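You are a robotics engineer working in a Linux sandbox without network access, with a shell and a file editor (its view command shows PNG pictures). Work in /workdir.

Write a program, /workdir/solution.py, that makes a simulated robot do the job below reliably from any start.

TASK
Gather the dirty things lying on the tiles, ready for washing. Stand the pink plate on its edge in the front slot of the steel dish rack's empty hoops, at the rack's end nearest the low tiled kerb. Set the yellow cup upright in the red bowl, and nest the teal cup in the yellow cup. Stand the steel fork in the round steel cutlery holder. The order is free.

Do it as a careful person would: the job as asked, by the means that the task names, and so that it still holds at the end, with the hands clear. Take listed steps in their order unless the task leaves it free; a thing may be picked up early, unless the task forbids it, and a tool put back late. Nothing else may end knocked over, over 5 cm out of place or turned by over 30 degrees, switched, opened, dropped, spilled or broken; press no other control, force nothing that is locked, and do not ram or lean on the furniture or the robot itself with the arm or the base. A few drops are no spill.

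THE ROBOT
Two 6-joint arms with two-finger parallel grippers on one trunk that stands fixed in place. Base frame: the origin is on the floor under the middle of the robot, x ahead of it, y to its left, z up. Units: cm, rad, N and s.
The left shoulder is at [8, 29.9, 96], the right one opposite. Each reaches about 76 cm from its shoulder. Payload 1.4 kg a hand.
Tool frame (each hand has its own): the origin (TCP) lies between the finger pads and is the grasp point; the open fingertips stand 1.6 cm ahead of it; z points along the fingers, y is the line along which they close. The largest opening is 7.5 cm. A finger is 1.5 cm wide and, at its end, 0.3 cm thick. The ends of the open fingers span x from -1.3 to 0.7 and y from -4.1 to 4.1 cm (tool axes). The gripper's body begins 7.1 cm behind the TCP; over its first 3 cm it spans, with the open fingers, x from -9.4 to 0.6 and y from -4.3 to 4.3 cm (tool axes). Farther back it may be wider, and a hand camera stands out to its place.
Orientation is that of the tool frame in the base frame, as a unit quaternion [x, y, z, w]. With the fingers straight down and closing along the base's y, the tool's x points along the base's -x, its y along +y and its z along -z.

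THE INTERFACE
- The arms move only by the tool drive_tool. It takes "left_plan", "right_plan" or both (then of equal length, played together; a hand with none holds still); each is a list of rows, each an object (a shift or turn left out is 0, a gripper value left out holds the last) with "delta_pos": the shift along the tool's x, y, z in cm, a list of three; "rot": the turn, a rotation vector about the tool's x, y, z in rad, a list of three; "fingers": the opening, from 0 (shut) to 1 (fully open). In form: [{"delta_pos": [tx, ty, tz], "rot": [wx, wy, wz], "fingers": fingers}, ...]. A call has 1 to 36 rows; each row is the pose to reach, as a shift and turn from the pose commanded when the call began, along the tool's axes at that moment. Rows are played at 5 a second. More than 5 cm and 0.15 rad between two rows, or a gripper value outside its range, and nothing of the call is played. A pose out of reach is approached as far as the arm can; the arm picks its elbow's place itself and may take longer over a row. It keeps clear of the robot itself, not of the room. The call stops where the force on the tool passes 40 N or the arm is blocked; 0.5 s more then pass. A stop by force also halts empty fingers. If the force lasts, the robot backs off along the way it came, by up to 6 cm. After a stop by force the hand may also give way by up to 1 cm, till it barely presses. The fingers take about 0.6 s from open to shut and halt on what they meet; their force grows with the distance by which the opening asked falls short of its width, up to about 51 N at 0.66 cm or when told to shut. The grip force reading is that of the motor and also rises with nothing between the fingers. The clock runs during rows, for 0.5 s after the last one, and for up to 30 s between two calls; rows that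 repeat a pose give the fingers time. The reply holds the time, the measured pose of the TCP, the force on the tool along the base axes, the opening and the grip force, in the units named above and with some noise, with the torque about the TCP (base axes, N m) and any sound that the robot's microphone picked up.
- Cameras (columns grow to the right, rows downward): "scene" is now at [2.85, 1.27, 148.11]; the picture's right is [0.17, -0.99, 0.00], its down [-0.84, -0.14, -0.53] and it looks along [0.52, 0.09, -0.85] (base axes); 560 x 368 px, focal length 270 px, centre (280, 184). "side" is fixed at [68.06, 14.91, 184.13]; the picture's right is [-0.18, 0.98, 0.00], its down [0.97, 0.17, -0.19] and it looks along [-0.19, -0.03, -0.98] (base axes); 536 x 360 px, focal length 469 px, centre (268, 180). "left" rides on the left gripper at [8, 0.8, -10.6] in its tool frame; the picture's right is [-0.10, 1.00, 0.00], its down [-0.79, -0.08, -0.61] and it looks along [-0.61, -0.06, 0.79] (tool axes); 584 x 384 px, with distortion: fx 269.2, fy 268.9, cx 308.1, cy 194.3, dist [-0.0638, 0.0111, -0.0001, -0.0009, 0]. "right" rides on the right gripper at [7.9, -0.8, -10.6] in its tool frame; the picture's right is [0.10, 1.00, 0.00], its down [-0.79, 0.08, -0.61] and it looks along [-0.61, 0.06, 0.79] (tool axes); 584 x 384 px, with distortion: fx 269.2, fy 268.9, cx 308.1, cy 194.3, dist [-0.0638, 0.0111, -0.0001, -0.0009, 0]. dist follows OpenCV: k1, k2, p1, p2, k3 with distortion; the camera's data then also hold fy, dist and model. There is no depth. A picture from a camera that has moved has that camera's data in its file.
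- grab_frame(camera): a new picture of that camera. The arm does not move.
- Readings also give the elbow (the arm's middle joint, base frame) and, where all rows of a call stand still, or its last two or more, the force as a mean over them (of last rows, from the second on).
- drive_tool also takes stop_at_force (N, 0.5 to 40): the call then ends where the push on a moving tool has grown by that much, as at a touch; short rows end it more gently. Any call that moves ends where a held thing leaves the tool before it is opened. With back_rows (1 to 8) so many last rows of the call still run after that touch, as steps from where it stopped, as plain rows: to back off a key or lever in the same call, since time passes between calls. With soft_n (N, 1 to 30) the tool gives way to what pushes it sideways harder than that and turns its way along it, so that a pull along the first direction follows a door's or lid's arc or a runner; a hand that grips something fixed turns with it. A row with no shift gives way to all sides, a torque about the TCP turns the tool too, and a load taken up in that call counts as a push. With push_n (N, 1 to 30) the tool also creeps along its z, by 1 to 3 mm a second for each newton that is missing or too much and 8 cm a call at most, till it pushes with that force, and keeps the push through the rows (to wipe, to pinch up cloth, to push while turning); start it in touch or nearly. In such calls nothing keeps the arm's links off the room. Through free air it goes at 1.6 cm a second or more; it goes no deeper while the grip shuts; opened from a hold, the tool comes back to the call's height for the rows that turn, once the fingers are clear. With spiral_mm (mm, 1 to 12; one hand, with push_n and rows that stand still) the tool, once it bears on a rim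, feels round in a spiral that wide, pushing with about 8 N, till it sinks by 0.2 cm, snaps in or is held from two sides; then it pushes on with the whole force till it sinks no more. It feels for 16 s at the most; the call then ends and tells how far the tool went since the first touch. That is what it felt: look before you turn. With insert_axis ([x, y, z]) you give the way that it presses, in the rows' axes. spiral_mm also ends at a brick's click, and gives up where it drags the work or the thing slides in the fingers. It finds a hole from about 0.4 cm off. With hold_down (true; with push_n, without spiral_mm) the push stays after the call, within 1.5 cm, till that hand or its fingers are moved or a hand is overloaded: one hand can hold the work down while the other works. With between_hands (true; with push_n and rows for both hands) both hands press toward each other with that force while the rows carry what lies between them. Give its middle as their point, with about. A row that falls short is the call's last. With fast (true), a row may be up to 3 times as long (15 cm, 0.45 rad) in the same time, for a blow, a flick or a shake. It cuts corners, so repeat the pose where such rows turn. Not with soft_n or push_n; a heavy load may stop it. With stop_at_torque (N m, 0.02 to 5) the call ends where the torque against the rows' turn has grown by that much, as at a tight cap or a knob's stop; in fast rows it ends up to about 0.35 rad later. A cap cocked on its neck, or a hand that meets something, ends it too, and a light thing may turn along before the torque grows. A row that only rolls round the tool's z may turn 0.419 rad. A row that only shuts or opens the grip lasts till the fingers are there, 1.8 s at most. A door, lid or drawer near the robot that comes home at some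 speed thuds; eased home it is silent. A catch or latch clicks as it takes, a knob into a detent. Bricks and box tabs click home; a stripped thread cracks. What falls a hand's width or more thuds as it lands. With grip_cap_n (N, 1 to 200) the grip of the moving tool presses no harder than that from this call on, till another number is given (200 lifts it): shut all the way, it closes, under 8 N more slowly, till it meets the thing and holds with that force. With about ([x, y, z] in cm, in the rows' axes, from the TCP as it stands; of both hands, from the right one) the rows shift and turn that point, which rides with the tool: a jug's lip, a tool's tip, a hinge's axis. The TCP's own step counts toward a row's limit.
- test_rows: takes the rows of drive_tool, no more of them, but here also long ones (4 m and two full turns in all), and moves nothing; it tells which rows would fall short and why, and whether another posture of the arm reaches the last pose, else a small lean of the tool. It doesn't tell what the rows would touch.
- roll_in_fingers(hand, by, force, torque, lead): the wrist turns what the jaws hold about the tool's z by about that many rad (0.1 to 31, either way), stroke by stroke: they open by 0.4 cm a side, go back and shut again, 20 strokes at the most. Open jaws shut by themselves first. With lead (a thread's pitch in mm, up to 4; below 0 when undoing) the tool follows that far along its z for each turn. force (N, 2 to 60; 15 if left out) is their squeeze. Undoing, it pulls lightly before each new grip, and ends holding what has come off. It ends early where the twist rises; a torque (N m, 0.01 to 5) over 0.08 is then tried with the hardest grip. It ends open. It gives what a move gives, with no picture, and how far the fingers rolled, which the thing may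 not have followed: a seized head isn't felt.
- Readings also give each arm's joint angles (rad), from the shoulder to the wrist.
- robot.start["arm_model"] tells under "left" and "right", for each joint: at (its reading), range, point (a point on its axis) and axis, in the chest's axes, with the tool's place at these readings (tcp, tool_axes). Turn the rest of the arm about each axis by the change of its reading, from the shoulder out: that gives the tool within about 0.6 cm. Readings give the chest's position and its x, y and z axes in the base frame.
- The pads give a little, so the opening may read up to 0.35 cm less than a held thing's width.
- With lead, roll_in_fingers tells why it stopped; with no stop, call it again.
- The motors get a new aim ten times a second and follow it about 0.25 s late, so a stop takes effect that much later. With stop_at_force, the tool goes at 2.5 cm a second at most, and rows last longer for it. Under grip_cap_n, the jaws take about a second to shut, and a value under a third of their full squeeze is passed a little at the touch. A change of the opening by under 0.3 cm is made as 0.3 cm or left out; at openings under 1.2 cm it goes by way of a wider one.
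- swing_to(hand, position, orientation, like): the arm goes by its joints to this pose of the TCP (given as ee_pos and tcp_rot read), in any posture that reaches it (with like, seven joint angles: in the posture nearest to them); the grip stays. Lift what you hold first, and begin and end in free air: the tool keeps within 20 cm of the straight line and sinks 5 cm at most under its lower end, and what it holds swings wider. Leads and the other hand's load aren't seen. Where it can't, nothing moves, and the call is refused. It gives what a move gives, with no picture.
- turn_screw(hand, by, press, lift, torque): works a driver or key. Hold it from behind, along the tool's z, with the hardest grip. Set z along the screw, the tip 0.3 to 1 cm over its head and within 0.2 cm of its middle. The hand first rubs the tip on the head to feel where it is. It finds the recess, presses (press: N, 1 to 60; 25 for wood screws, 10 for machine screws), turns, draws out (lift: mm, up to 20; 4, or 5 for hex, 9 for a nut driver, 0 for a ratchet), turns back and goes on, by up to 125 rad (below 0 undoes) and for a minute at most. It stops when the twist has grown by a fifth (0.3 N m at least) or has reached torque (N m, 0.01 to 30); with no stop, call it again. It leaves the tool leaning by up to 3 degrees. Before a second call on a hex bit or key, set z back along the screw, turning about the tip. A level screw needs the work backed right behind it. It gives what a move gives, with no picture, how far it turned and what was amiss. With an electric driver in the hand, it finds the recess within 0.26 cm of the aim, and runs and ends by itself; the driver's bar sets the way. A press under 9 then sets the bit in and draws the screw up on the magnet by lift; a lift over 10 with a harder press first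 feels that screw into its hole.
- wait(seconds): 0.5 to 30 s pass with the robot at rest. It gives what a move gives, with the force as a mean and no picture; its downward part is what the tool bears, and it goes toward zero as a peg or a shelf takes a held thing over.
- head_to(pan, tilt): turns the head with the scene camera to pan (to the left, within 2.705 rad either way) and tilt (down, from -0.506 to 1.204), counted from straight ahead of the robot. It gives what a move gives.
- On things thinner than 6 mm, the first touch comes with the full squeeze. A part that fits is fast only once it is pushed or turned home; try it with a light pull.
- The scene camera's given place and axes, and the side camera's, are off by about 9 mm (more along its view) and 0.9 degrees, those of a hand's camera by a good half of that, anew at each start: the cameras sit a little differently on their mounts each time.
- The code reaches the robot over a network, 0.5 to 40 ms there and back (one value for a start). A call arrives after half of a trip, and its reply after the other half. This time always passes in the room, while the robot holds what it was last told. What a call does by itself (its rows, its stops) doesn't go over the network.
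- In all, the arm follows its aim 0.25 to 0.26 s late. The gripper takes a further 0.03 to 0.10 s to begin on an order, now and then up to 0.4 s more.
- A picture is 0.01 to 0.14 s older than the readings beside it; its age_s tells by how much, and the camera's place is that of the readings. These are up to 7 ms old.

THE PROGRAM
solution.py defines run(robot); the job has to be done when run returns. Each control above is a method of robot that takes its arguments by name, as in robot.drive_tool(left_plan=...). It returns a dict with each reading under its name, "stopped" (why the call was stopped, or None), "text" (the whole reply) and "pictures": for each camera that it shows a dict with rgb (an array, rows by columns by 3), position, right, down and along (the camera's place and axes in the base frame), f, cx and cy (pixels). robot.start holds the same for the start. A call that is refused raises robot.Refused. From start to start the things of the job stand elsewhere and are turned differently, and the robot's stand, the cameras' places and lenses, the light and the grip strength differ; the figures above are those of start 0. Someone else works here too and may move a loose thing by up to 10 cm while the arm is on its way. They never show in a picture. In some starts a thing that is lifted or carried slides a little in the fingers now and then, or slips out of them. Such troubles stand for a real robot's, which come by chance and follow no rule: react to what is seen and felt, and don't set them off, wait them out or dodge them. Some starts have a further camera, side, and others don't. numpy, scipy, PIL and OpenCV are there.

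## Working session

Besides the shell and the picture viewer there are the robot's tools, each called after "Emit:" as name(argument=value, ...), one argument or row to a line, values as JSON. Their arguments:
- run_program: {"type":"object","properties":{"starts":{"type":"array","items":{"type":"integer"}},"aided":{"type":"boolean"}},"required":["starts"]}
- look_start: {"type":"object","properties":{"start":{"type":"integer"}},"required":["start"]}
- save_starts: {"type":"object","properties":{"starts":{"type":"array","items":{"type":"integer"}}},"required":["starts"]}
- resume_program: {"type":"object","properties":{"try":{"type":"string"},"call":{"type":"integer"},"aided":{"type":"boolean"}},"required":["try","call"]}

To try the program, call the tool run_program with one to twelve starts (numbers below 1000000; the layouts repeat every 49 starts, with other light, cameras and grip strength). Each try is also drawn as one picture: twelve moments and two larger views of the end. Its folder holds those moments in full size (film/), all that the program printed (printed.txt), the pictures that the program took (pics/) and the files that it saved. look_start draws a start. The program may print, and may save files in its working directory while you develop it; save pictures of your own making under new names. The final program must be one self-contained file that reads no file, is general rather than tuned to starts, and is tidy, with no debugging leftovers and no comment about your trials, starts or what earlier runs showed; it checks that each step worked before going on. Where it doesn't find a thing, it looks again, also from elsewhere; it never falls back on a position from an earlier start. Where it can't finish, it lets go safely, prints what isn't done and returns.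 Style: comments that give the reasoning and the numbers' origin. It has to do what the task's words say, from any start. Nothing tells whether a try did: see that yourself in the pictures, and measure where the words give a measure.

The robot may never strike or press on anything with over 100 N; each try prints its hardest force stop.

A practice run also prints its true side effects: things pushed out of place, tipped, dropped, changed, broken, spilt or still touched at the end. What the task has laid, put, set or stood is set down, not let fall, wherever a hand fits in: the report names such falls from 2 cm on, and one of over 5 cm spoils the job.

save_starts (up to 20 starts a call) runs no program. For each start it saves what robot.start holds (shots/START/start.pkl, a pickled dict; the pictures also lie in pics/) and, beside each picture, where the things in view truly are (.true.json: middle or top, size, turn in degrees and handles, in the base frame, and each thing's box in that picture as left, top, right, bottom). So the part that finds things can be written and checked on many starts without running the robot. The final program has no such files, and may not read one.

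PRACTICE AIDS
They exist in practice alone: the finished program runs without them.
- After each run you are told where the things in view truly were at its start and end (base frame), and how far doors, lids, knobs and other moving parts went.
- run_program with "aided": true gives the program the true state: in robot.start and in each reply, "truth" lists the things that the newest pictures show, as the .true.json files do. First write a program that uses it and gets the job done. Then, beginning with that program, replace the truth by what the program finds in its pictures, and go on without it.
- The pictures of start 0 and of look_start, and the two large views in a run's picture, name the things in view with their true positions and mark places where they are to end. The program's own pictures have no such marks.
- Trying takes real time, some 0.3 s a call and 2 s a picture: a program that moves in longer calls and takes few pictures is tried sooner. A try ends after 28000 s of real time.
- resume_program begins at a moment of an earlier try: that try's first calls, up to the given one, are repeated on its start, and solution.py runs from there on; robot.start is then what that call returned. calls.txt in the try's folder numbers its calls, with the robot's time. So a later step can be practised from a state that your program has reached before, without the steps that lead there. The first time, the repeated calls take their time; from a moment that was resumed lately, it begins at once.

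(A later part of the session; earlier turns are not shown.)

```bash
cd /workdir; cat src/p1_geometry.py src/p2_room.py
```

```text
"""Gathers the dirty things: the cups into the bowl, the plate into the rack, the fork into the holder.

The tile joints and the rack's hoops fix a frame of the room, and every picture is registered
against the joints. That also corrects the arms, whose readings are some degrees off. Dishes are
found by colour and outline, steel things by their shape. For each step, the grips of both arms are
ranked by how far they stay from obstacles and from the joints' ends; a thing that lies too
awkwardly for any of them is first brought to a better spot. After each step everything is looked
for afresh, which checks the step and takes care of what was moved or has slipped.
"""
import copy
import itertools
import math

import cv2
import numpy as np
from scipy.ndimage import gaussian_filter1d, map_coordinates
from scipy.optimize import least_squares
from scipy.sparse.csgraph import dijkstra
from scipy.spatial.transform import Rotation


class Trouble(Exception):
    """A step did not work out; the message says what was seen or felt."""


# --------------------------------------------------------------------------------------------
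# Geometry. Poses are 4 x 4 matrices, lengths are in cm.
# --------------------------------------------------------------------------------------------
DEG = math.pi / 180
UP = np.array([0.0, 0.0, 1.0])


def unit(v):
    return np.asarray(v, float) / np.linalg.norm(v)


def shift(x=0.0, y=0.0, z=0.0):
    pose = np.eye(4)
    pose[:3, 3] = x, y, z
    return pose


def turn(axis, angle):
    """Turn about x (0), y (1) or z (2)."""
    pose = np.eye(4)
    a, b = (axis + 1) % 3, (axis + 2) % 3
    pose[a, a] = pose[b, b] = math.cos(angle)
    pose[b, a] = math.sin(angle)
    pose[a, b] = -pose[b, a]
    return pose


def twist(six):
    """The pose made of a shift and a rotation vector."""
    pose = shift(*six[:3])
    pose[:3, :3] = cv2.Rodrigues(np.array(six[3:], float))[0]
    return pose


def untwist(pose):
    return np.r_[pose[:3, 3], Rotation.from_matrix(pose[:3, :3]).as_rotvec()]


def inverse(pose):
    back = np.eye(4)
    back[:3, :3] = pose[:3, :3].T
    back[:3, 3] = -pose[:3, :3].T @ pose[:3, 3]
    return back


def carry(pose, points):
    return np.asarray(points, float) @ pose[:3, :3].T + pose[:3, 3]


def apart(a, b):
    """Distance and angle between two poses."""
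    cosine = (np.sum(a[:3, :3] * b[:3, :3]) - 1) / 2
    return np.linalg.norm(a[:3, 3] - b[:3, 3]), math.acos(min(1.0, max(-1.0, cosine)))


def nudge(pose, pivot, six):
    """A pose shifted and turned along the room's axes, about a point in its own frame."""
    middle = carry(pose, pivot)
    return shift(*middle) @ twist(six) @ shift(*-middle) @ pose


def between(a, b, count):
    """Evenly spaced poses after a, up to b."""
    step = untwist(inverse(a) @ b)
    return [a @ twist(step * (k + 1) / count) for k in range(count)]


def circle(radius, z=0.0, count=48):
    angles = np.arange(count) * 2 * math.pi / count
    return np.column_stack([radius * np.cos(angles), radius * np.sin(angles), np.full(count, z)])


def jacobian(function, x, step=1e-4):
    at_x = function(x)
    return np.column_stack([(function(x + step * e) - at_x) / step for e in np.eye(len(x))])


# --------------------------------------------------------------------------------------------
# Arm kinematics, in closed form from the axes in robot.start["arm_model"]: a turning base,
# three parallel joints, a sideways joint and a roll. The left arm counts three joints the
# other way round.
# --------------------------------------------------------------------------------------------
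UPPER_ARM, FOREARM, WRIST_LINK, FOREARM_KINK = 26.4, 25.225, 7.4, 0.2405
WRIST_IN_TOOL = np.array([-4.4, 0.0, -16.63])
JOINT_LOW = np.array([-2.583, -1.536, 0.035, -1.536, 0.035, -2.059])
JOINT_HIGH = np.array([3.019, 2.059, 3.054, 1.536, 3.107, 2.059])
FINGERS_DOWN = np.diag([-1.0, 1.0, -1.0, 1.0])
FULL_GAP = 7.5


def links(side, q):
    """Poses of upper arm, forearm, wrist link and tool in the base frame; side is 1 for left."""
    upper = shift(6, 30 * side, 96) @ turn(2, -side * q[0]) @ shift(2) @ turn(1, q[1])
    fore = upper @ shift(z=UPPER_ARM) @ turn(1, q[2])
    wrist = (fore @ turn(1, -FOREARM_KINK) @ shift(z=FOREARM)
             @ turn(1, q[3] + FOREARM_KINK - math.pi) @ shift(z=-WRIST_LINK))
    tool = (wrist @ turn(0, side * (q[4] - math.pi / 2)) @ turn(2, side * q[5])
            @ FINGERS_DOWN @ shift(*-WRIST_IN_TOOL))
    return upper, fore, wrist, tool


def forward(side, q):
    return links(side, q)[3]


def backward(side, tool):
    """Joint angles for a tool pose, elbow up, or None if it is too far away."""
    x, y, z = carry(tool, WRIST_IN_TOOL) - (6, 30 * side, 96)
    yaw = math.atan2(y, x)
    local = turn(2, -yaw) @ tool @ FINGERS_DOWN
    pitch = math.atan2(local[0, 2], local[2, 2])
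    sideways = math.asin(min(1.0, max(-1.0, -local[1, 2])))
    roll = math.atan2(local[1, 0], local[1, 1])
    out = math.hypot(x, y) - 2 + WRIST_LINK * math.sin(pitch)
    up = z + WRIST_LINK * math.cos(pitch)
    cosine = (out ** 2 + up ** 2 - UPPER_ARM ** 2 - FOREARM ** 2) / (2 * UPPER_ARM * FOREARM)
    if abs(cosine) > 1:
        return None
    bend = math.acos(cosine)
    lift = math.atan2(out, up) - math.atan2(FOREARM * math.sin(bend), UPPER_ARM + FOREARM * cosine)
    elbow = bend + FOREARM_KINK
    return np.array([-side * yaw, lift, elbow, pitch + math.pi - lift - elbow,
                     math.pi / 2 + side * sideways, side * roll])


def slack(q):
    """How far (rad) a posture stays from the joints' ends and from a fully stretched elbow."""
    if q is None:
        return -1.0
    return min((q - JOINT_LOW).min(), (JOINT_HIGH - q).min(), (q[2] - FOREARM_KINK) / 2)


# --------------------------------------------------------------------------------------------
# Pictures
# --------------------------------------------------------------------------------------------
class View:
    """A picture together with its camera's pose."""

    def __init__(self, picture):
        self.rgb = picture["rgb"]
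        u, _, v = np.linalg.svd(np.column_stack([picture[k] for k in ("right", "down", "along")]))
        self.pose = shift(*picture["position"])
        self.pose[:3, :3] = u @ v
        self.focal = np.array([picture["f"], picture.get("fy", picture["f"])], float)
        self.centre = np.array([picture["cx"], picture["cy"]], float)
        self.distortion = np.array(picture.get("dist", [0] * 5), float)
        # Logarithmic grey makes contrasts the same under any exposure.
        self.grey = np.log(cv2.cvtColor(self.rgb, cv2.COLOR_RGB2GRAY).astype(np.float32) + 12)
        self.hsv = cv2.split(cv2.cvtColor(self.rgb.astype(np.float32), cv2.COLOR_RGB2HSV))

    def at(self, pose):
        other = copy.copy(self)
        other.pose = pose
        return other

    def project(self, points):
        """Pixels of points; those behind or far beside the camera land outside the picture."""
        local = (np.asarray(points, float) - self.pose[:3, 3]) @ self.pose[:3, :3]
        depth = np.maximum(local[..., 2], 1e-3)
        x, y = local[..., 0] / depth, local[..., 1] / depth
        k1, k2, p1, p2, k3 = self.distortion
        r2 = np.minimum(x * x + y * y, 2.5)
        gain = 1 + r2 * (k1 + r2 * (k2 + r2 * k3))
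        bent = np.stack([x * gain + 2 * p1 * x * y + p2 * (r2 + 2 * x * x),
                         y * gain + 2 * p2 * x * y + p1 * (r2 + 2 * y * y)], -1)
        return np.where(local[..., 2:] > 1, bent * self.focal + self.centre, -999.0)

    def rays(self, pixels):
        (fx, fy), (cx, cy) = self.focal, self.centre
        lens = np.array([[fx, 0, cx], [0, fy, cy], [0, 0, 1]])
        flat = cv2.undistortPoints(np.array(pixels, float).reshape(-1, 1, 2), lens, self.distortion)
        return np.column_stack([flat[:, 0], np.ones(len(flat))]) @ self.pose[:3, :3].T

    def on_level(self, pixels, z):
        rays, eye = self.rays(pixels), self.pose[:3, 3]
        return eye + rays * ((z - eye[2]) / rays[:, 2:])

    def sample(self, image, points):
        """Values of a float image where the points appear, NaN outside it."""
        return lookup(image, self.project(points))


def grid(xs, ys, z):
    return np.stack([*np.meshgrid(xs, ys, indexing="ij"), np.full((len(xs), len(ys)), z)], -1)


def lookup(image, pixels):
    flat = pixels.reshape(-1, 2).astype(np.float32)
    padded = np.resize(flat, (-(-len(flat) // 1024), 1024, 2))   # remap wants a modest 2-D map
    values = cv2.remap(image, padded, None, cv2.INTER_LINEAR, borderValue=(np.nan,) * 4)
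    return values.reshape(-1, *image.shape[2:])[:len(flat)].reshape(pixels.shape[:-1] + image.shape[2:])


# --------------------------------------------------------------------------------------------
# The washing place. The room frame has its origin on the floor under the plate's slot, x into
# the rack, y toward the kerb and z up. The fixtures' shapes are given in this frame; where the
# frame lies is found in the pictures. Sizes are triangulated from camera views.
# --------------------------------------------------------------------------------------------
TILES = 75.0                                   # height of the counter
COUNTER_EDGE = -58.0
# Tile joints as (axis they are constant in, that coordinate, from, to).
TILE_JOINTS = [(0, -43.3, -58, 21), (0, -23.3, -58, 21), (1, 4.65, -56, -9),
               (1, -15.35, -56, -9), (1, -35.35, -56, -9), (1, -55.35, -56, -9)]
RAIL_TOP = 88.6                                # the rails that carry the hoops and the plate
HOOP_X = [-2.9, 3.0, 8.4, 13.3, 19.0, 24.4]    # the slot lies between the first two
HOOP_HALF_WIDTH, HOOP_RISE = 8.4, 5.8
FAR_HOOPS = (2.1, -52.0, 0.0)                  # the same hoops again, at the rack's other end


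def hoop(x, angles):
    return np.column_stack([np.full(len(angles), x), HOOP_HALF_WIDTH * np.sin(angles),
                            RAIL_TOP + HOOP_RISE * np.cos(angles)])


def joint_marks(view, reach):
    """Finds the dark tile joints within reach (cm) of where the view expects them.

    Returns the marks' rays in the camera's frame, their axes and their true coordinates.
    """
    across = np.arange(-reach - 0.7, reach + 0.71, 0.1)
    along = np.linspace(-1.4, 1.4, 9)
    marks = []
    for axis, place, first, last in TILE_JOINTS:
        stations = np.arange(first, last, 2.5)
        points = np.full((len(stations), len(along), len(across), 3), TILES)
        points[..., axis] = place + across
        points[..., 1 - axis] = (stations[:, None] + along)[..., None]
        grey = view.sample(view.grey, points)
        depth = np.nan_to_num(np.minimum(grey[..., :-14], grey[..., 14:]) - grey[..., 7:-7], nan=-1)
        # The tiles' dots are dark too, but only a joint is dark all along a station.
        depth = gaussian_filter1d(np.sort(depth, 1)[:, 2:6].mean(1), 1.0, axis=1)
        for profile, station in zip(depth, stations):
            k = profile.argmax()
            if profile[k] > 0.09 and 0 < k < len(profile) - 1:
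                weight = np.clip(profile - 0.4 * profile[k], 0, None)
                weight[np.abs(np.arange(len(profile)) - k) > 4] = 0
                point = np.full(3, TILES)
                point[axis], point[1 - axis] = place + np.average(across[7:-7], weights=weight), station
                marks.append((*point, axis, place))
    marks = np.reshape(marks, (-1, 5))
    return carry(inverse(view.pose), marks[:, :3]), marks[:, 3].astype(int), marks[:, 4]


def register(view, prior, guess=np.zeros(6)):
    """Corrects a camera pose of known uncertainty until the tile joints fit.

    Returns the correction (a twist in the camera's frame), its covariance and how many marks
    agree within a millimetre, counted for the direction of joints that has fewer.
    """
    x, stiffness = np.array(guess, float), np.linalg.inv(prior)
    for reach, scales in ((3.0, (1.0, 0.4)), (1.2, (0.3, 0.12)), (0.6, (0.07,))):
        rays, axes, places = joint_marks(view.at(view.pose @ twist(x)), reach)
        if len(rays) < 8:
            return np.zeros(6), prior, 0

        def misses(x):
            pose = view.pose @ twist(x)
            d = rays @ pose[:3, :3].T
            return pose[axes, 3] + d[np.arange(len(d)), axes] * (TILES - pose[2, 3]) / d[:, 2] - places

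        for scale in np.repeat(scales, 5):     # ever less weight for marks that do not fit
            miss, slope = misses(x), jacobian(misses, x)
            weighted = slope.T / (1 + (miss / scale) ** 2) ** 2 / 0.1 ** 2
            information = weighted @ slope + stiffness
            x = x - np.linalg.solve(information, weighted @ miss + stiffness @ x)
    return x, np.linalg.inv(information), np.bincount(axes[np.abs(misses(x)) < 0.1], minlength=2).min()


def tile_matches(view):
    """Poses of the base in the room frame at which the tile joints fit a view in the base frame."""
    steps = np.arange(-75, 75, 0.25)
    middle = shift(50)                         # the middle of the arms' working space
    plan = np.nan_to_num(view.sample(view.grey, carry(middle, grid(steps, steps, TILES))))
    pattern = np.zeros((2, 121, 121), np.float32)            # 1 cm a cell, origin in the middle
    for axis, place, first, last in TILE_JOINTS:
        pattern[axis, 60 + round(place), 60 + first:60 + last] = 1
    found = []
    for degrees in np.arange(-80, 81, 1.5):    # the robot faces the counter, more or less
        spin = cv2.getRotationMatrix2D((len(steps) / 2,) * 2, -degrees, 1)
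        turned, score = cv2.warpAffine(plan, spin, plan.shape), 0
        for axis, image in enumerate((turned, turned.T)):
            smooth = cv2.blur(image, (13, 1))
            before, behind = np.roll(smooth, 3, 0), np.roll(smooth, -3, 0)
            depth = np.minimum(before, behind) - smooth - np.abs(before - behind) / 2
            lines = cv2.dilate(np.clip(depth - 0.04, 0, 0.12), np.ones((7, 1)))[::4, ::4]
            match = cv2.filter2D(lines, -1, pattern[axis], borderType=cv2.BORDER_CONSTANT)
            score = score + (match.T if axis else match)
        for i, j in np.argwhere(score == cv2.dilate(score, np.ones((9, 9)))):
            found.append((score[i, j], degrees, steps[4 * i], steps[4 * j]))
    return [inverse(middle @ turn(2, degrees * DEG) @ shift(x, y))
            for _, degrees, x, y in sorted(found, reverse=True)[:30]]


def rack_match(view, slop):
    """How well bright wires show where the empty hoops should be, give or take slop (cm)."""
    wires = np.vstack([hoop(x, np.linspace(-0.9, 0.9, 11)) for x in HOOP_X])
    wires = np.vstack([wires, wires + FAR_HOOPS])
    tries = np.array(list(itertools.product(np.arange(-slop, slop + 0.01, 0.4), [-slop, 0, slop], [0])))
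    points = wires + tries[:, None]
    wire, before, behind = (view.sample(view.grey, points + (dx, 0, 0)) for dx in (0, -2, 2))
    return np.clip(np.nan_to_num(wire - np.maximum(before, behind)), -0.1, 0.4).mean(1).max()


def scene_prior(pose):
    """Uncertainty of the scene camera's pose: its mount (0.9 cm, 0.9 degrees) and the stand."""
    def with_stand(x):
        return untwist(inverse(pose) @ shift(x[0], x[1]) @ turn(2, x[2]) @ pose)

    slope = jacobian(with_stand, np.zeros(3)) * (3.0, 3.0, 3 * DEG)
    return slope @ slope.T + np.diag([0.9] * 3 + [0.9 * DEG] * 3) ** 2


def locate_room(view):
    """Returns the scene camera's pose in the room frame and how well the rack matched.

    The tile joints repeat, so several frames fit them; the hoops pick the right one.
    """
    candidates = [view.at(base @ view.pose) for base in tile_matches(view)]
    best = (None, 0.0)
    for placed in sorted(candidates, key=lambda c: -rack_match(c, 2.0))[:8]:
        x, _, agreeing = register(placed, scene_prior(placed.pose))
        match = rack_match(placed.at(placed.pose @ twist(x)), 0.8) * min(1, agreeing / 18)
        if match > best[1]:
            best = (placed.pose @ twist(x), match)
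    return best


# --------------------------------------------------------------------------------------------
# The fingers as the hand camera sees them
# --------------------------------------------------------------------------------------------
# Corners of a finger's outline in the tool frame, y counted outward from the pad.
FINGER_OUTLINE = np.array([[0.42, 3.23, -6.9], [0.37, 0.9, -1.0], [0.42, 0.37, 1.68],
                           [0.31, 0.11, 1.70], [-0.87, 0.05, 1.42], [-4.83, 0.29, -2.82]])


def fit_hand_camera(view, gap):
    """The camera's true pose in the tool frame, from the outline of the open fingers.

    The mount is off by about 5 mm, too much for a thin fork. The view is in the tool frame.
    """
    pieces = list(zip(FINGER_OUTLINE, FINGER_OUTLINE[1:], (10, 10, 2, 4, 12)))
    points = np.vstack([a + np.outer((np.arange(n) + 0.5) / n, b - a) for a, b, n in pieces])
    ways = np.vstack([np.tile(unit(b - a), (n, 1)) for a, b, n in pieces])
    half, mirror = len(points), np.array([1, -1, 1])
    points = points + (0, gap / 2, 0)
    points, ways = np.vstack([points, points * mirror]), np.vstack([ways, -ways * mirror])
    bright = cv2.GaussianBlur(np.log(view.rgb.astype(np.float32).max(2) + 12), (0, 0), 0.8)

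    def value(pixels):
        return map_coordinates(bright, [pixels[..., 1], pixels[..., 0]], order=1, mode="nearest")

    def seen(x, points=points):
        return view.at(view.pose @ twist(x)).project(points)

    def outward(x):
        way = seen(x, points + 0.01 * ways) - seen(x)
        return np.column_stack([-way[:, 1], way[:, 0]]) / np.linalg.norm(way, axis=1)[:, None]

    # First slide each dark outline over the picture, then settle on the edges themselves.
    x = np.zeros(6)
    pixels, normals = seen(x), outward(x)
    slides = np.array(list(itertools.product(range(-36, 37), repeat=2)), float)
    for finger in (slice(0, half), slice(half, None)):
        slid = pixels[finger] + slides[:, None]
        contrast = value(slid + 3 * normals[finger]) - value(slid - 3 * normals[finger])
        pixels[finger] = slid[np.clip(contrast, -0.3, 0.5).mean(1).argmax()]
    x[:3] = least_squares(lambda t: (seen(np.r_[t, 0, 0, 0]) - pixels).ravel(), x[:3]).x
    steps = np.arange(-4, 4.1, 0.25)[:, None, None]
    for _ in range(3):
        normals = outward(x)
        near = seen(x) + steps * normals
        rise = np.exp(value(near + 0.7 * normals)) - np.exp(value(near - 0.7 * normals))
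        edges = near[rise.argmax(0), np.arange(len(points))]
        clear = value(edges + 2.5 * normals) - value(edges - 2.5 * normals) > 0.3
        x = least_squares(lambda x: np.r_[((seen(x) - edges) * normals).sum(1) * clear,
                                          x[:3] / 0.5, x[3:] / 0.006], x, loss="soft_l1").x
    return view.pose @ twist(x)
```

```bash
cd /workdir; cat src/p3_things.py src/p3b_steel.py src/p4_space.py
```

```text
# --------------------------------------------------------------------------------------------
# The loose things. A thing's frame has its origin in the middle of its underside, z up.
# --------------------------------------------------------------------------------------------
class Thing:
    """Points on its outside, spheres that fill it, and its pose in the room if that is known."""

    def __init__(self, name, points, spheres=None):
        self.name, self.points, self.spheres = name, points, spheres
        self.pose = None


class Round(Thing):
    """A round thing, given by rings (radius, height) and, if it has one, by its colour."""

    def __init__(self, name, rings, hues=None, saturation=None, spheres=None):
        super().__init__(name, np.vstack([circle(radius, z) for radius, z in rings]), spheres)
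        self.hues, self.saturation = hues, saturation
        self.radius, self.height = np.max(rings, 0)
        self.middle = np.array([0, 0, self.height / 2])

    def coloured(self, view):
        """Its colour's pixels. The limit is half its usual saturation, so edges come out true."""
        hue, saturation, value = view.hsv
        mask = (((hue - self.hues[0]) % 360 < self.hues[1] - self.hues[0])
                & (saturation > self.saturation) & (value > 35)).astype(np.uint8)
        return cv2.morphologyEx(mask, cv2.MORPH_OPEN, cv2.getStructuringElement(cv2.MORPH_CROSS, (3, 3)))


def convex_mask(view, points):
    mask = np.zeros(view.grey.shape, np.uint8)
    pixels = view.project(points)
    pixels = pixels[pixels[:, 0] != -999]
    if len(pixels) > 2:
        cv2.fillConvexPoly(mask, cv2.convexHull(np.round(pixels).astype(np.int32)), 1)
    return mask


def hand_mask(view, tool, gap):
    """The pixels of a hand picture that the fingers and their slide take up."""
    finger = np.vstack([FINGER_OUTLINE, (0.5, 0, -7), (-9, 0, -7)]) + (0, gap / 2, 0)
    slide = np.array(list(itertools.product((-9.4, 0.7), (-5, 5), (-6.9, -9))))
    parts = [convex_mask(view, carry(tool, part)) for part in (finger, finger * (1, -1, 1), slide)]
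    return cv2.dilate(np.max(parts, 0), np.ones((5, 5))) > 0


# How far a pose may be off (shift and turn): on a level surface, or free in the air.
SLIDING = np.array([3.0, 3.0, 0, 0, 0, 0.5])
LOOSE = np.array([2.0, 2.0, 2.0, 0.4, 0.4, 0.4])


def outline(view, thing, pose, count=90):
    """Evenly spaced points on a thing's outline, in its frame, and 1 cm outward there in pixels."""
    pixels = view.project(carry(pose, thing.points))
    ahead = np.flatnonzero(pixels[:, 0] != -999)
    if len(ahead) < 12:
        return None
    corners = thing.points[ahead[cv2.convexHull(pixels[ahead].astype(np.float32), returnPoints=False)[:, 0]]]
    corners = np.vstack([corners, corners[:1]])
    run = np.r_[0, np.cumsum(np.linalg.norm(np.diff(corners, axis=0), axis=1))]
    points = np.column_stack([np.interp(np.arange(count) * run[-1] / count, run, c) for c in corners.T])
    pixels = view.project(carry(pose, points))
    way = np.roll(pixels, -1, 0) - np.roll(pixels, 1, 0) + 1e-9
    scale = view.focal[0] / np.maximum(carry(inverse(view.pose) @ pose, points)[:, 2], 1)
    return points, way[:, ::-1] * (1, -1) * (scale / np.linalg.norm(way, axis=1))[:, None]


def colour_edges(colour, pixels, outward, reach):
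    """How far (cm) outside each pixel the colour ends, NaN if not within reach; and where it goes on."""
    steps = np.linspace(-reach, reach, 41)
    across = lookup(colour, pixels + steps[:, None, None] * outward) - 0.5
    falling = (across[:-1] > 0) & (across[1:] <= 0)
    last, each = 39 - falling[::-1].argmax(0), np.arange(len(pixels))
    inner, outer = across[last, each], across[last + 1, each]
    drop = np.where(falling.any(0), inner - outer, np.nan)
    return steps[last] + inner / drop * reach / 20, across[-1] > 0


def fit_outline(views, thing, pose, spread):
    """Moves a pose until the thing's outline lies on the edge of its colour in all views.

    Stretches that are hidden, or that touch something of the same colour, drop out.
    Returns the pose and the share of the outline that fits, summed over the views.
    """
    colours = [cv2.GaussianBlur(thing.coloured(view).astype(np.float32), (0, 0), 0.7) for view in views]
    x = np.zeros(6)

    def seen(view, points, x):
        return view.project(carry(nudge(pose, thing.middle, x * spread), points))

    for reach in (3.0, 3.0, 2.0, 2.0, 1.2, 1.2, 0.7, 0.7, 0.7):
        information, pull, share = np.eye(6), -x, 0.0
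        for view, colour in zip(views, colours):
            found = outline(view, thing, nudge(pose, thing.middle, x * spread))
            if found is None:
                continue
            points, outward = found
            scale = np.linalg.norm(outward, axis=1)
            miss, beyond = colour_edges(colour, seen(view, points, x), outward, reach)
            share += np.mean(np.abs(miss) < 0.12 + 1 / scale) - 0.5 * beyond.mean()
            # An edge inside the outline may be that of something in front, so it counts for less.
            weight = np.nan_to_num(1 / (1 + (miss / (np.where(miss < 0, 0.25, 0.5) * reach)) ** 2) ** 2)
            slope = jacobian(lambda x: (seen(view, points, x) * outward).sum(1) / scale ** 2, x)
            weighted = slope.T * weight / 0.3 ** 2
            information, pull = information + weighted @ slope, pull + weighted @ np.nan_to_num(miss)
        x = x + np.linalg.solve(information, pull)
    return nudge(pose, thing.middle, x * spread), share


def on_counter(point):
    """The stretch of counter in front of the rack, where the job's things can be."""
    return COUNTER_EDGE - 3 < point[0] < -9 and -52 < point[1] < 36


def colour_spots(views, thing, height=None):
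    """Places over the tiles where a patch of the thing's colour shows, the largest first."""
    patches = []
    for view in views:
        _, _, stats, middles = cv2.connectedComponentsWithStats(thing.coloured(view))
        for area, middle in zip(stats[1:, cv2.CC_STAT_AREA], middles[1:]):
            spot = view.on_level(middle, TILES + (height or 0.6 * thing.height))[0]
            size = area * (np.linalg.norm(spot - view.pose[:3, 3]) / view.focal[0]) ** 2
            if size > 3 and on_counter(spot):
                patches.append((size, *spot[:2]))
    spots = []
    for _, *spot in sorted(patches, reverse=True):
        if all(math.dist(spot, other) > 4 for other in spots):
            spots.append(spot)
    return spots[:3]


def best_fit(views, thing, poses, spread):
    return max((fit_outline(views, thing, pose, spread) for pose in poses),
               key=lambda fit: fit[1], default=(None, 0.0))


def tumbled(views, thing):
    """Poses to start from for a thing that may have fallen any way round, also onto something."""
    ways = [(0, 0), (180, 0)] + [(tilt, yaw) for tilt in (40, 85) for yaw in range(0, 360, 45)]
    return [shift(*spot, TILES + height) @ turn(2, yaw * DEG) @ turn(1, tilt * DEG) @ shift(*-thing.middle)
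            for height in (3.5, 8) for spot in colour_spots(views, thing, height)[:2] for tilt, yaw in ways]


def on_tiles(thing, spot, yaw, tilt):
    """A round thing that touches the tiles, its middle over the spot and its axis tilted toward yaw."""
    turned = turn(2, yaw) @ turn(1, tilt) @ shift(*-thing.middle)
    return shift(*spot, TILES - carry(turned, thing.points)[:, 2].min()) @ turned


def settled(thing, pose):
    """The pose nearest to this one in which the thing stands, lies or stands upside down on the tiles."""
    tilt = min((0, LYING, math.pi), key=lambda tilt: abs(math.cos(tilt) - pose[2, 2]))
    return on_tiles(thing, carry(pose, thing.middle)[:2], math.atan2(pose[1, 2], pose[0, 2]), tilt)


LYING = 80 * DEG                               # a lying cup's taper raises its axis by 10 degrees
CUP_RINGS = [(2.45, 0), (2.8, 1), (3.2, 3), (3.45, 5), (3.72, 8.05)]
BOWL_RINGS = [(3.7, 0), (5.2, 1), (6.0, 2), (6.7, 4), (7.9, 6.5)]
PLATE_RINGS = [(5.5, 0), (10.8, 3.3), (10.75, 3.45)]
HOLDER_RINGS = [(4.9, 0), (4.9, 6), (4.9, 9), (5.0, 11.5)]
CUP_SPHERES = np.array([(0, 0, 2.4, 2.9), (0, 0, 5.3, 3.7)])
PLATE_SPHERES = np.array([(*point, 1.5) for point in circle(9.3, 2.7, 16)]
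                         + [(*point, 2.0) for point in circle(5.3, 1.7, 8)])


# --------------------------------------------------------------------------------------------
# Steel has no colour of its own, so the holder and the fork are found by their shapes.
# --------------------------------------------------------------------------------------------
HOLDER_RIM, HOLDER_TOP, HOLDER_FLOOR = 4.85, 86.5, 75.4


def search_holder(view, dishes):
    """Finds the holder by its rim, a thin bright ring; returns its pose and a score up to 1.

    Only the edges' directions count, not their strength, so dim light does no harm.
    """
    cell = 0.2
    xs, ys = np.arange(COUNTER_EDGE - 3, -11, cell), np.arange(-57, 30, cell)
    points = grid(xs, ys, HOLDER_TOP)
    grey = np.where(np.max([dish.coloured(view) for dish in dishes], 0), np.nan, view.grey)
    plan, sight = view.sample(grey, points), view.pose[:3, 3] - points
    plan[sight[..., 2] < 0.5 * np.linalg.norm(sight, axis=-1)] = np.nan      # too flat a view
    slope = np.nan_to_num(np.stack(np.gradient(cv2.GaussianBlur(plan, (5, 5), 0.8), cell), -1))
    strength = np.linalg.norm(slope, axis=-1) + 1e-6

    def moved(image, offset):
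        move = np.array([[1, 0, -offset[1] / cell], [0, 1, -offset[0] / cell]])
        return cv2.warpAffine(image, move, image.shape[::-1])

    radii = HOLDER_RIM * np.array([0.96, 1, 1.04])           # from close by, a small error in height shows
    scores = np.zeros((len(radii), *plan.shape))
    for way in circle(1, count=32)[:, :2]:
        rising = (slope @ way / strength) ** 15 * strength / (strength + 0.2)
        for score, radius in zip(scores, radii):
            score += 2 * moved(rising, way * (radius - 0.25))
            score -= np.minimum(moved(rising, way * (radius + 0.25)), 0)
    _, i, j = np.unravel_index(scores.argmax(), scores.shape)
    return shift(xs[i], ys[j], TILES), scores.max() / (3 * 32)


# The fork's frame: origin on the tiles under its middle, x toward the tines.
FORK_X = (-9.7, -8.5, -5.0, -1.0, 1.0, 2.0, 3.0, 4.0, 5.0, 6.0, 7.5, 9.7)
FORK_HEIGHT = (0.35, 0.2, 0.5, 1.0, 1.15, 1.0, 0.75, 0.45, 0.2, 0.25, 0.6, 2.0)
FORK_WIDTH = (0.9, 1.0, 0.92, 0.55, 0.46, 0.95, 1.85, 2.45, 2.5, 2.42, 2.36, 2.22)


def fork_points(x, across=0.0):
    """Points at x along the fork; across runs from -1 to 1 between its edges."""
    x, across = np.broadcast_arrays(x, across)
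    y = across * np.interp(x, FORK_X, FORK_WIDTH) / 2
    return np.stack([x, y, np.interp(x, FORK_X, FORK_HEIGHT)], -1)


FORK_POINTS = fork_points(np.linspace(-9.7, 9.7, 40)[:, None], (-1, 1)).reshape(-1, 3)
FORK_SPHERES = np.array([(*point, 1.2) for point in fork_points(np.linspace(-8.7, 8.7, 9))])


def resting(roll):
    """The fork rolled about its length, and pitched so that its middle lies as low as it can."""
    poses = [turn(1, pitch * DEG) @ turn(0, roll) for pitch in np.arange(-8, 8, 0.25)]
    poses = [shift(z=0.2 - carry(pose, FORK_POINTS)[:, 2].min()) @ pose for pose in poses]
    return min(poses, key=lambda pose: pose[2, 3])


FORK_RESTS = [resting(roll * DEG) for roll in (0, 180, 99, -99)]     # face up, face down, on edge
FORK_ODDS = (1, 0.93, 0.88, 0.88)              # weights for their scores: face up is by far the likeliest
FORK_CLUE = 0.25                               # stains that are no fork score up to 0.22


def level(pose):
    """The frame on the tiles under a fork, turned as it is."""
    return shift(*pose[:2, 3], TILES) @ turn(2, math.atan2(pose[1, 0], pose[0, 0]))


def way_up(pose):
    """The one of its rests that a fork at this pose is nearest to."""
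    return max(FORK_RESTS, key=lambda rest: rest[2, :3] @ pose[2, :3])


def slides(xs, ys, yaws):
    return np.array([shift(x, y) @ turn(2, yaw) for x, y, yaw in itertools.product(xs, ys, yaws)])


def rust(view):
    """How much each pixel looks like the brown stain on the tines, from 0 to 1."""
    red, green, blue = np.log(view.rgb.astype(np.float32) + 12).transpose(2, 0, 1)
    warm, yellow = red - green, green - blue
    grey = np.hypot(warm, yellow) < 0.2        # the camera's colour cast shows on grey things
    warm, yellow = warm - np.median(warm[grey]), yellow - np.median(yellow[grey])
    return np.clip((warm + yellow / 2 - 0.08) / 0.25, 0, 1) * (yellow > -0.03) * (yellow < 1.5 * warm + 0.05)


def fork_track(view, poses, stations):
    """Pixels of the fork's spine at these x, the steps from there to its edge, and 1 cm outward."""
    points = np.stack([fork_points(stations), fork_points(stations, 1), fork_points(stations + 0.3)])
    points = np.einsum("pij,ksj->kpsi", poses[:, :3, :3], points) + poses[:, None, :3, 3]
    spine, edge, ahead = view.project(points)
    normal = (ahead - spine)[..., ::-1] * (1, -1)
    normal *= np.where(((edge - spine) * normal).sum(-1, keepdims=True) < 0, -1, 1)
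    scale = view.focal[0] / np.linalg.norm(points[0] - view.pose[:3, 3], axis=-1, keepdims=True)
    return spine, edge - spine, normal * scale / (np.linalg.norm(normal, axis=-1, keepdims=True) + 1e-9)


def tine_score(view, stain, poses):
    """How much more stain there is on the tines of a fork at each pose than around them, up to 1."""
    spine, edge, outward = fork_track(view, poses, np.array([3.0, 5.0, 5.8, 6.6, 7.4, 8.2, 9.0, 10.7]))
    inside = np.nan_to_num([lookup(stain, spine + k * edge) for k in np.linspace(-0.8, 0.8, 6)]).mean(0)
    beside = np.nan_to_num([lookup(stain, spine + k * (edge + 0.5 * outward)) for k in (-1, 1)]).mean(0)
    return inside[:, 1:-1].mean(1) - 0.6 * beside[:, 1:-1].mean(1) - 0.4 * inside[:, [0, -1]].mean(1)


def handle_score(view, poses):
    """How clearly the handle shows at each pose, up to 1.

    It mirrors its surroundings, so piece by piece each edge is a step up or down. A piece has to
    be longer than the tiles' dots, and a dark one must not be a tile joint or the counter's edge.
    """
    spine, edge, outward = fork_track(view, poses, np.arange(-9.3, 3.5, 0.4))
    steps = np.nan_to_num([lookup(view.grey, spine + k * 0.4 * edge)
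                           - lookup(view.grey, spine + k * (edge + 0.35 * outward)) for k in (-1, 1)])
    steps = np.stack([steps[..., :-2], steps[..., 1:-1], steps[..., 2:]])
    behind = view.on_level(spine[:, 1:-1], TILES).reshape(*steps.shape[2:], 3)
    off_lines = np.min([np.abs(behind[..., axis] - place) for axis, place, _, _ in TILE_JOINTS]
                       + [behind[..., 0] - COUNTER_EDGE], 0) > 0.4
    contrast = np.maximum(np.maximum(steps.min(0), -steps.max(0) * off_lines), 0)
    return np.tanh(contrast.min(0) / 0.15).mean(1)


def best_fork(view, stain, poses):
    tines = tine_score(view, stain, poses)
    likely = np.argsort(tines)[-1500:]
    score = np.sqrt(np.maximum(tines[likely], 0)) * handle_score(view, poses[likely])
    return poses[likely[score.argmax()]], score.max()


def search_fork(view, others, rest):
    """Tries every brown patch on the tiles, but on no other thing, as the tines of a fork resting so."""
    view = copy.copy(view)
    for thing in others:
        if thing.pose is not None:
            view.grey = np.where(convex_mask(view, carry(thing.pose, thing.points * 1.08)), np.nan, view.grey)
    size = 1 + 2 * round(0.3 * view.focal[0] / (view.pose[2, 3] - TILES))      # bridges the tines' gaps
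    stain = cv2.morphologyEx(rust(view) * ~np.isnan(view.grey), cv2.MORPH_CLOSE, np.ones((size, size)))
    count, _, stats, middles = cv2.connectedComponentsWithStats((stain > 0.4).astype(np.uint8))
    five = np.arange(-2, 3)
    turns = slides([0], [0], np.arange(0, 360, 1.5) * DEG)[:, None] @ slides((-1, 0, 1), five / 4, [0])
    moves = slides(five / 5, five / 10, five / 80)
    fits, tines = [(None, 0.0)], carry(rest, fork_points(6.5))
    for k in range(1, count):
        spot = view.on_level(middles[k], TILES + tines[2])[0]
        sight = view.pose[:3, 3] - spot
        area = stats[k, cv2.CC_STAT_AREA] * sight @ sight / view.focal[0] ** 2
        # The kerb is brown too, and a flat view foreshortens the handle too much.
        if 0.5 < area < 40 and on_counter(spot + (3, 0, 0)) and spot[1] < 23 and unit(sight)[2] > 0.5:
            poses = shift(*spot) @ turns @ shift(*-tines) @ rest
            pose, score = best_fork(view, stain, poses.reshape(-1, 4, 4))
            for _ in range(3):
                pose, score = best_fork(view, stain, level(pose) @ moves @ rest)
            fits.append((pose, score))
    return max(fits, key=lambda fit: fit[1])


def new_handle(before, after, holder):
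    """Whether a thin line has newly come between two head pictures where a fork would lean in the holder."""
    change = after.grey - before.grey
    thin = cv2.morphologyEx(np.abs(change - np.median(change)), cv2.MORPH_TOPHAT, np.ones((7, 7)))
    feet = np.vstack([circle(radius, HOLDER_FLOOR, 16) for radius in (2, 4)])
    ways = circle(HOLDER_RIM - 0.3, HOLDER_TOP, 120)[:, None] - feet
    ways /= np.linalg.norm(ways, axis=-1, keepdims=True)
    lines = after.project(feet + ways * np.linspace(9, 19, 21)[:, None, None, None] + (*holder[:2, 3], 0))
    from_the_side = np.linalg.norm(lines[0] - lines[-1], axis=-1) > 12
    return np.any(from_the_side & (np.percentile(lookup(thin, lines), 35, axis=0) > 0.14))   # grain makes 0.06


def fork_edges(step):
    """Points on the fork's edges, moved along them by step: 70 on tines and ends, then the two sides."""
    slits = np.outer((1, -1), (0.17, 0.41, 0.76)).ravel()
    return np.vstack([*fork_points(np.linspace(5.3, 9.5, 10)[:, None] + step, slits),
                      fork_points(-9.9, np.linspace(-0.5, 0.5, 4) + step),
                      fork_points(5.0, np.array([-0.65, -0.5, -0.08, 0.08, 0.5, 0.65]) + step),
                      *fork_points(np.arange(-9.4, 9.6, 0.3)[:, None] + step, (-1, 1))])


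def fit_fork(view, pose, rest):
    """Lays a fork that rests so, and is within 2.5 cm of the pose, on the edges in a hand picture.

    Returns its pose and a score: 0.3 to 0.7 for the fork, about 0.2 for bare tiles.
    """
    cell, eye, edges = 0.08, view.pose[:3, 3], np.array([fork_edges(0), fork_edges(0.05)])
    points = grid(*(np.arange(-14, 14, cell) + middle for middle in pose[:2, 3]), TILES + 0.7)
    slopes = np.gradient(cv2.GaussianBlur(view.sample(view.grey, points), (5, 5), 0.8))
    # Squared as a complex number, a slope is the same whether the steel is brighter or darker.
    field = np.nan_to_num(slopes[0] + 1j * slopes[1]).T ** 2
    field = (np.dstack([field.real, field.imag]) / (np.abs(field)[..., None] + 0.04 ** 2)).astype(np.float32)

    def scores(field, places):
        poses = places @ rest
        rays = edges[:, None] @ poses[:, :3, :3].transpose(0, 2, 1) + poses[:, None, :3, 3] - eye
        at, ahead = (eye - points[0, 0] + rays * (points[0, 0, 2] - eye[2]) / rays[..., 2:])[..., :2] / cell
        ways = np.exp(2j * np.angle((ahead - at) @ (1, 1j)))
        _, aside, above = carry(inverse(poses[len(poses) // 2]), eye)
        ways[:, :70] *= above ** 2 / (aside ** 2 + above ** 2)       # from the side the tines coincide
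        return -(np.nan_to_num(lookup(field, at)) @ (1, -1j) * ways).real.mean(1)

    places = level(pose) @ slides(np.linspace(-2.2, 2.2, 5), np.linspace(-2.4, 2.4, 25), np.linspace(-0.3, 0.3, 21))
    moves = slides(np.linspace(-0.75, 0.75, 11), np.linspace(-0.1, 0.1, 5), np.linspace(-0.014, 0.014, 5))
    fits = []
    for place in places[np.argsort(scores(cv2.GaussianBlur(field, (0, 0), 1.2), places))[-4:]]:
        for _ in range(2):
            score = scores(field, place @ moves)
            place = place @ moves[score.argmax()]
        fits.append((place @ rest, score.max()))
    return max(fits, key=lambda fit: fit[1])


# --------------------------------------------------------------------------------------------
# Free space. The robot and its load are clouds of spheres (x, y, z, radius); the room is made
# of boxes and upright cylinders.
# --------------------------------------------------------------------------------------------
FIXED_BOXES = np.array([                       # x from, to; y from, to; z from, to
    (-200, 200, -200, 200, 0, TILES),          # the counter's level
    (37, 200, -200, 200, 0, 250),              # back wall
    (-200, 200, -200, -95, 0, 250),            # side wall
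    (-60, 37, -95, -77.5, 0, 104),             # ledge along it
    (-48, 37, -95, -82, 0, 135),               # what stands on the ledge
    (-45, -41, -90, -65.5, 109.5, 122),        # tap
    (-51, -41, -76, -71.5, 118, 122.5),        # its lever
    (-31, 37, 24, 33, 0, 80),                  # kerb
    (-11.5, 30, -62, 9.5, 0, RAIL_TOP + 0.3),  # rack up to its rails
    (-12, 0, -7, 13, 0, 78),                   # slab under the rack's foot
    (-21, -10, -35, -27, 0, 77.1),             # scouring sponge
    (2.4, 30, -9, 9, 0, 95),                   # hoops behind the slot
    (-3.6, -2.2, -6, 6, 0, 94.8),              # the first hoop, its top
    (-3.6, -2.2, -9, 9, 0, 92.5),              # and its flanks
    (-6, 30, -62, -9.5, 0, 104),               # dishes in the rack
    (28, 37, -64, 11, 0, 125),                 # the rack's tall back
    (-30, -14, -71, -53.5, 0, 96.5),           # handle of the wok turner, and the pot's far handle
    (-54.5, -48, -65, -55, 84, 88)], float)    # the pot's near handle
FIXED_CYLINDERS = [(-36, -63, 14.8, 88)]       # x, y, radius, top: the wash pot
# A pan's handle sticks out of the rack. A touch would upset the dishes on it, so it is made 6 mm thicker.
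PAN_HANDLE = np.linspace((-16.4, -17.2, 92.8, 2.2), (-4, -23.8, 88, 2.2), 9)
# The robot's shelf and mast in the base frame, from where test_rows says that a hand would meet them.
OWN_BOXES = np.array([(-10, 14.7, -41.7, 41.7, 80.3, 86), (-12, 7, -7, 7, 0, 160)], float)

FINGER_SPHERES = np.array([                    # y counted outward from the pad
    (-0.15, 0.15, 1.15, 0.5), (-0.7, 0.3, -0.3, 1.0), (-0.6, 0.7, -2.5, 1.1), (-3.0, 0.3, -2.5, 1.0),
    (-0.8, 1.3, -5.0, 1.5), (-3.5, 0.8, -5.0, 1.5), (-6.0, 0.3, -5.0, 1.0),
    (-1.0, 1.8, -7.5, 1.6), (-4.4, 1.5, -7.5, 1.8), (-7.8, 1.0, -7.5, 1.6)])
HAND_SPHERES = np.array(
    [(x, y, -8.8, 1.9) for x in (-7.7, -4.4, -1.1) for y in (-2.7, 0, 2.7)]        # the jaws' slide
    + [(-4.4, 0, -12.5, 3.6), (-4.4, 0, -16.6, 4.0)]                               # the motors
    + [(2.0, 0, -12.0, 1.8), (5.2, 0, -12.0, 1.8), (8.7, 0, -11.7, 2.8)])          # the camera
LINK_SPHERES = (
    np.array([(0, 0, 11, 4.5), (0, 0, 18, 5.0), (0, 0, 26, 6.5)]),                 # upper arm
    np.array([(-5, 0, 2, 6.0), (-6, 0, 9, 4.5), (-6, 0, 15, 4.2), (-6, 0, 20, 4.2), (-6, 0, 24.5, 4.5)]),
    np.array([(0, 0, 3.5, 4.0), (6, 0, 0, 4.0), (4.5, 0, 4.5, 3.5)]))              # wrist link


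def hand_spheres(gap):
    finger = FINGER_SPHERES + (0, gap / 2, 0, 0)
    return np.vstack([finger, finger * (1, -1, 1, 1), HAND_SPHERES])


def carry_spheres(pose, spheres):
    return np.column_stack([carry(pose, spheres[:, :3]), spheres[:, 3]])


def box_gaps(spheres, boxes):
    beyond = np.maximum(boxes[:, 0::2] - spheres[:, None, :3], spheres[:, None, :3] - boxes[:, 1::2])
    outside = np.linalg.norm(np.maximum(beyond, 0), axis=2) + np.minimum(beyond.max(2), 0)
    return outside - spheres[:, 3:]


def cylinder_gaps(spheres, cylinders):
    cylinders = np.asarray(cylinders, float)
    aside = np.linalg.norm(spheres[:, None, :2] - cylinders[:, :2], axis=2) - cylinders[:, 2]
    above = spheres[:, 2:3] - cylinders[:, 3]
    outside = np.hypot(np.maximum(aside, 0), np.maximum(above, 0))
    return outside + np.minimum(np.maximum(aside, above), 0) - spheres[:, 3:]


def sphere_gaps(spheres, others):
    return np.linalg.norm(spheres[:, None, :3] - others[:, :3], axis=2) - spheres[:, 3:] - others[:, 3]
```

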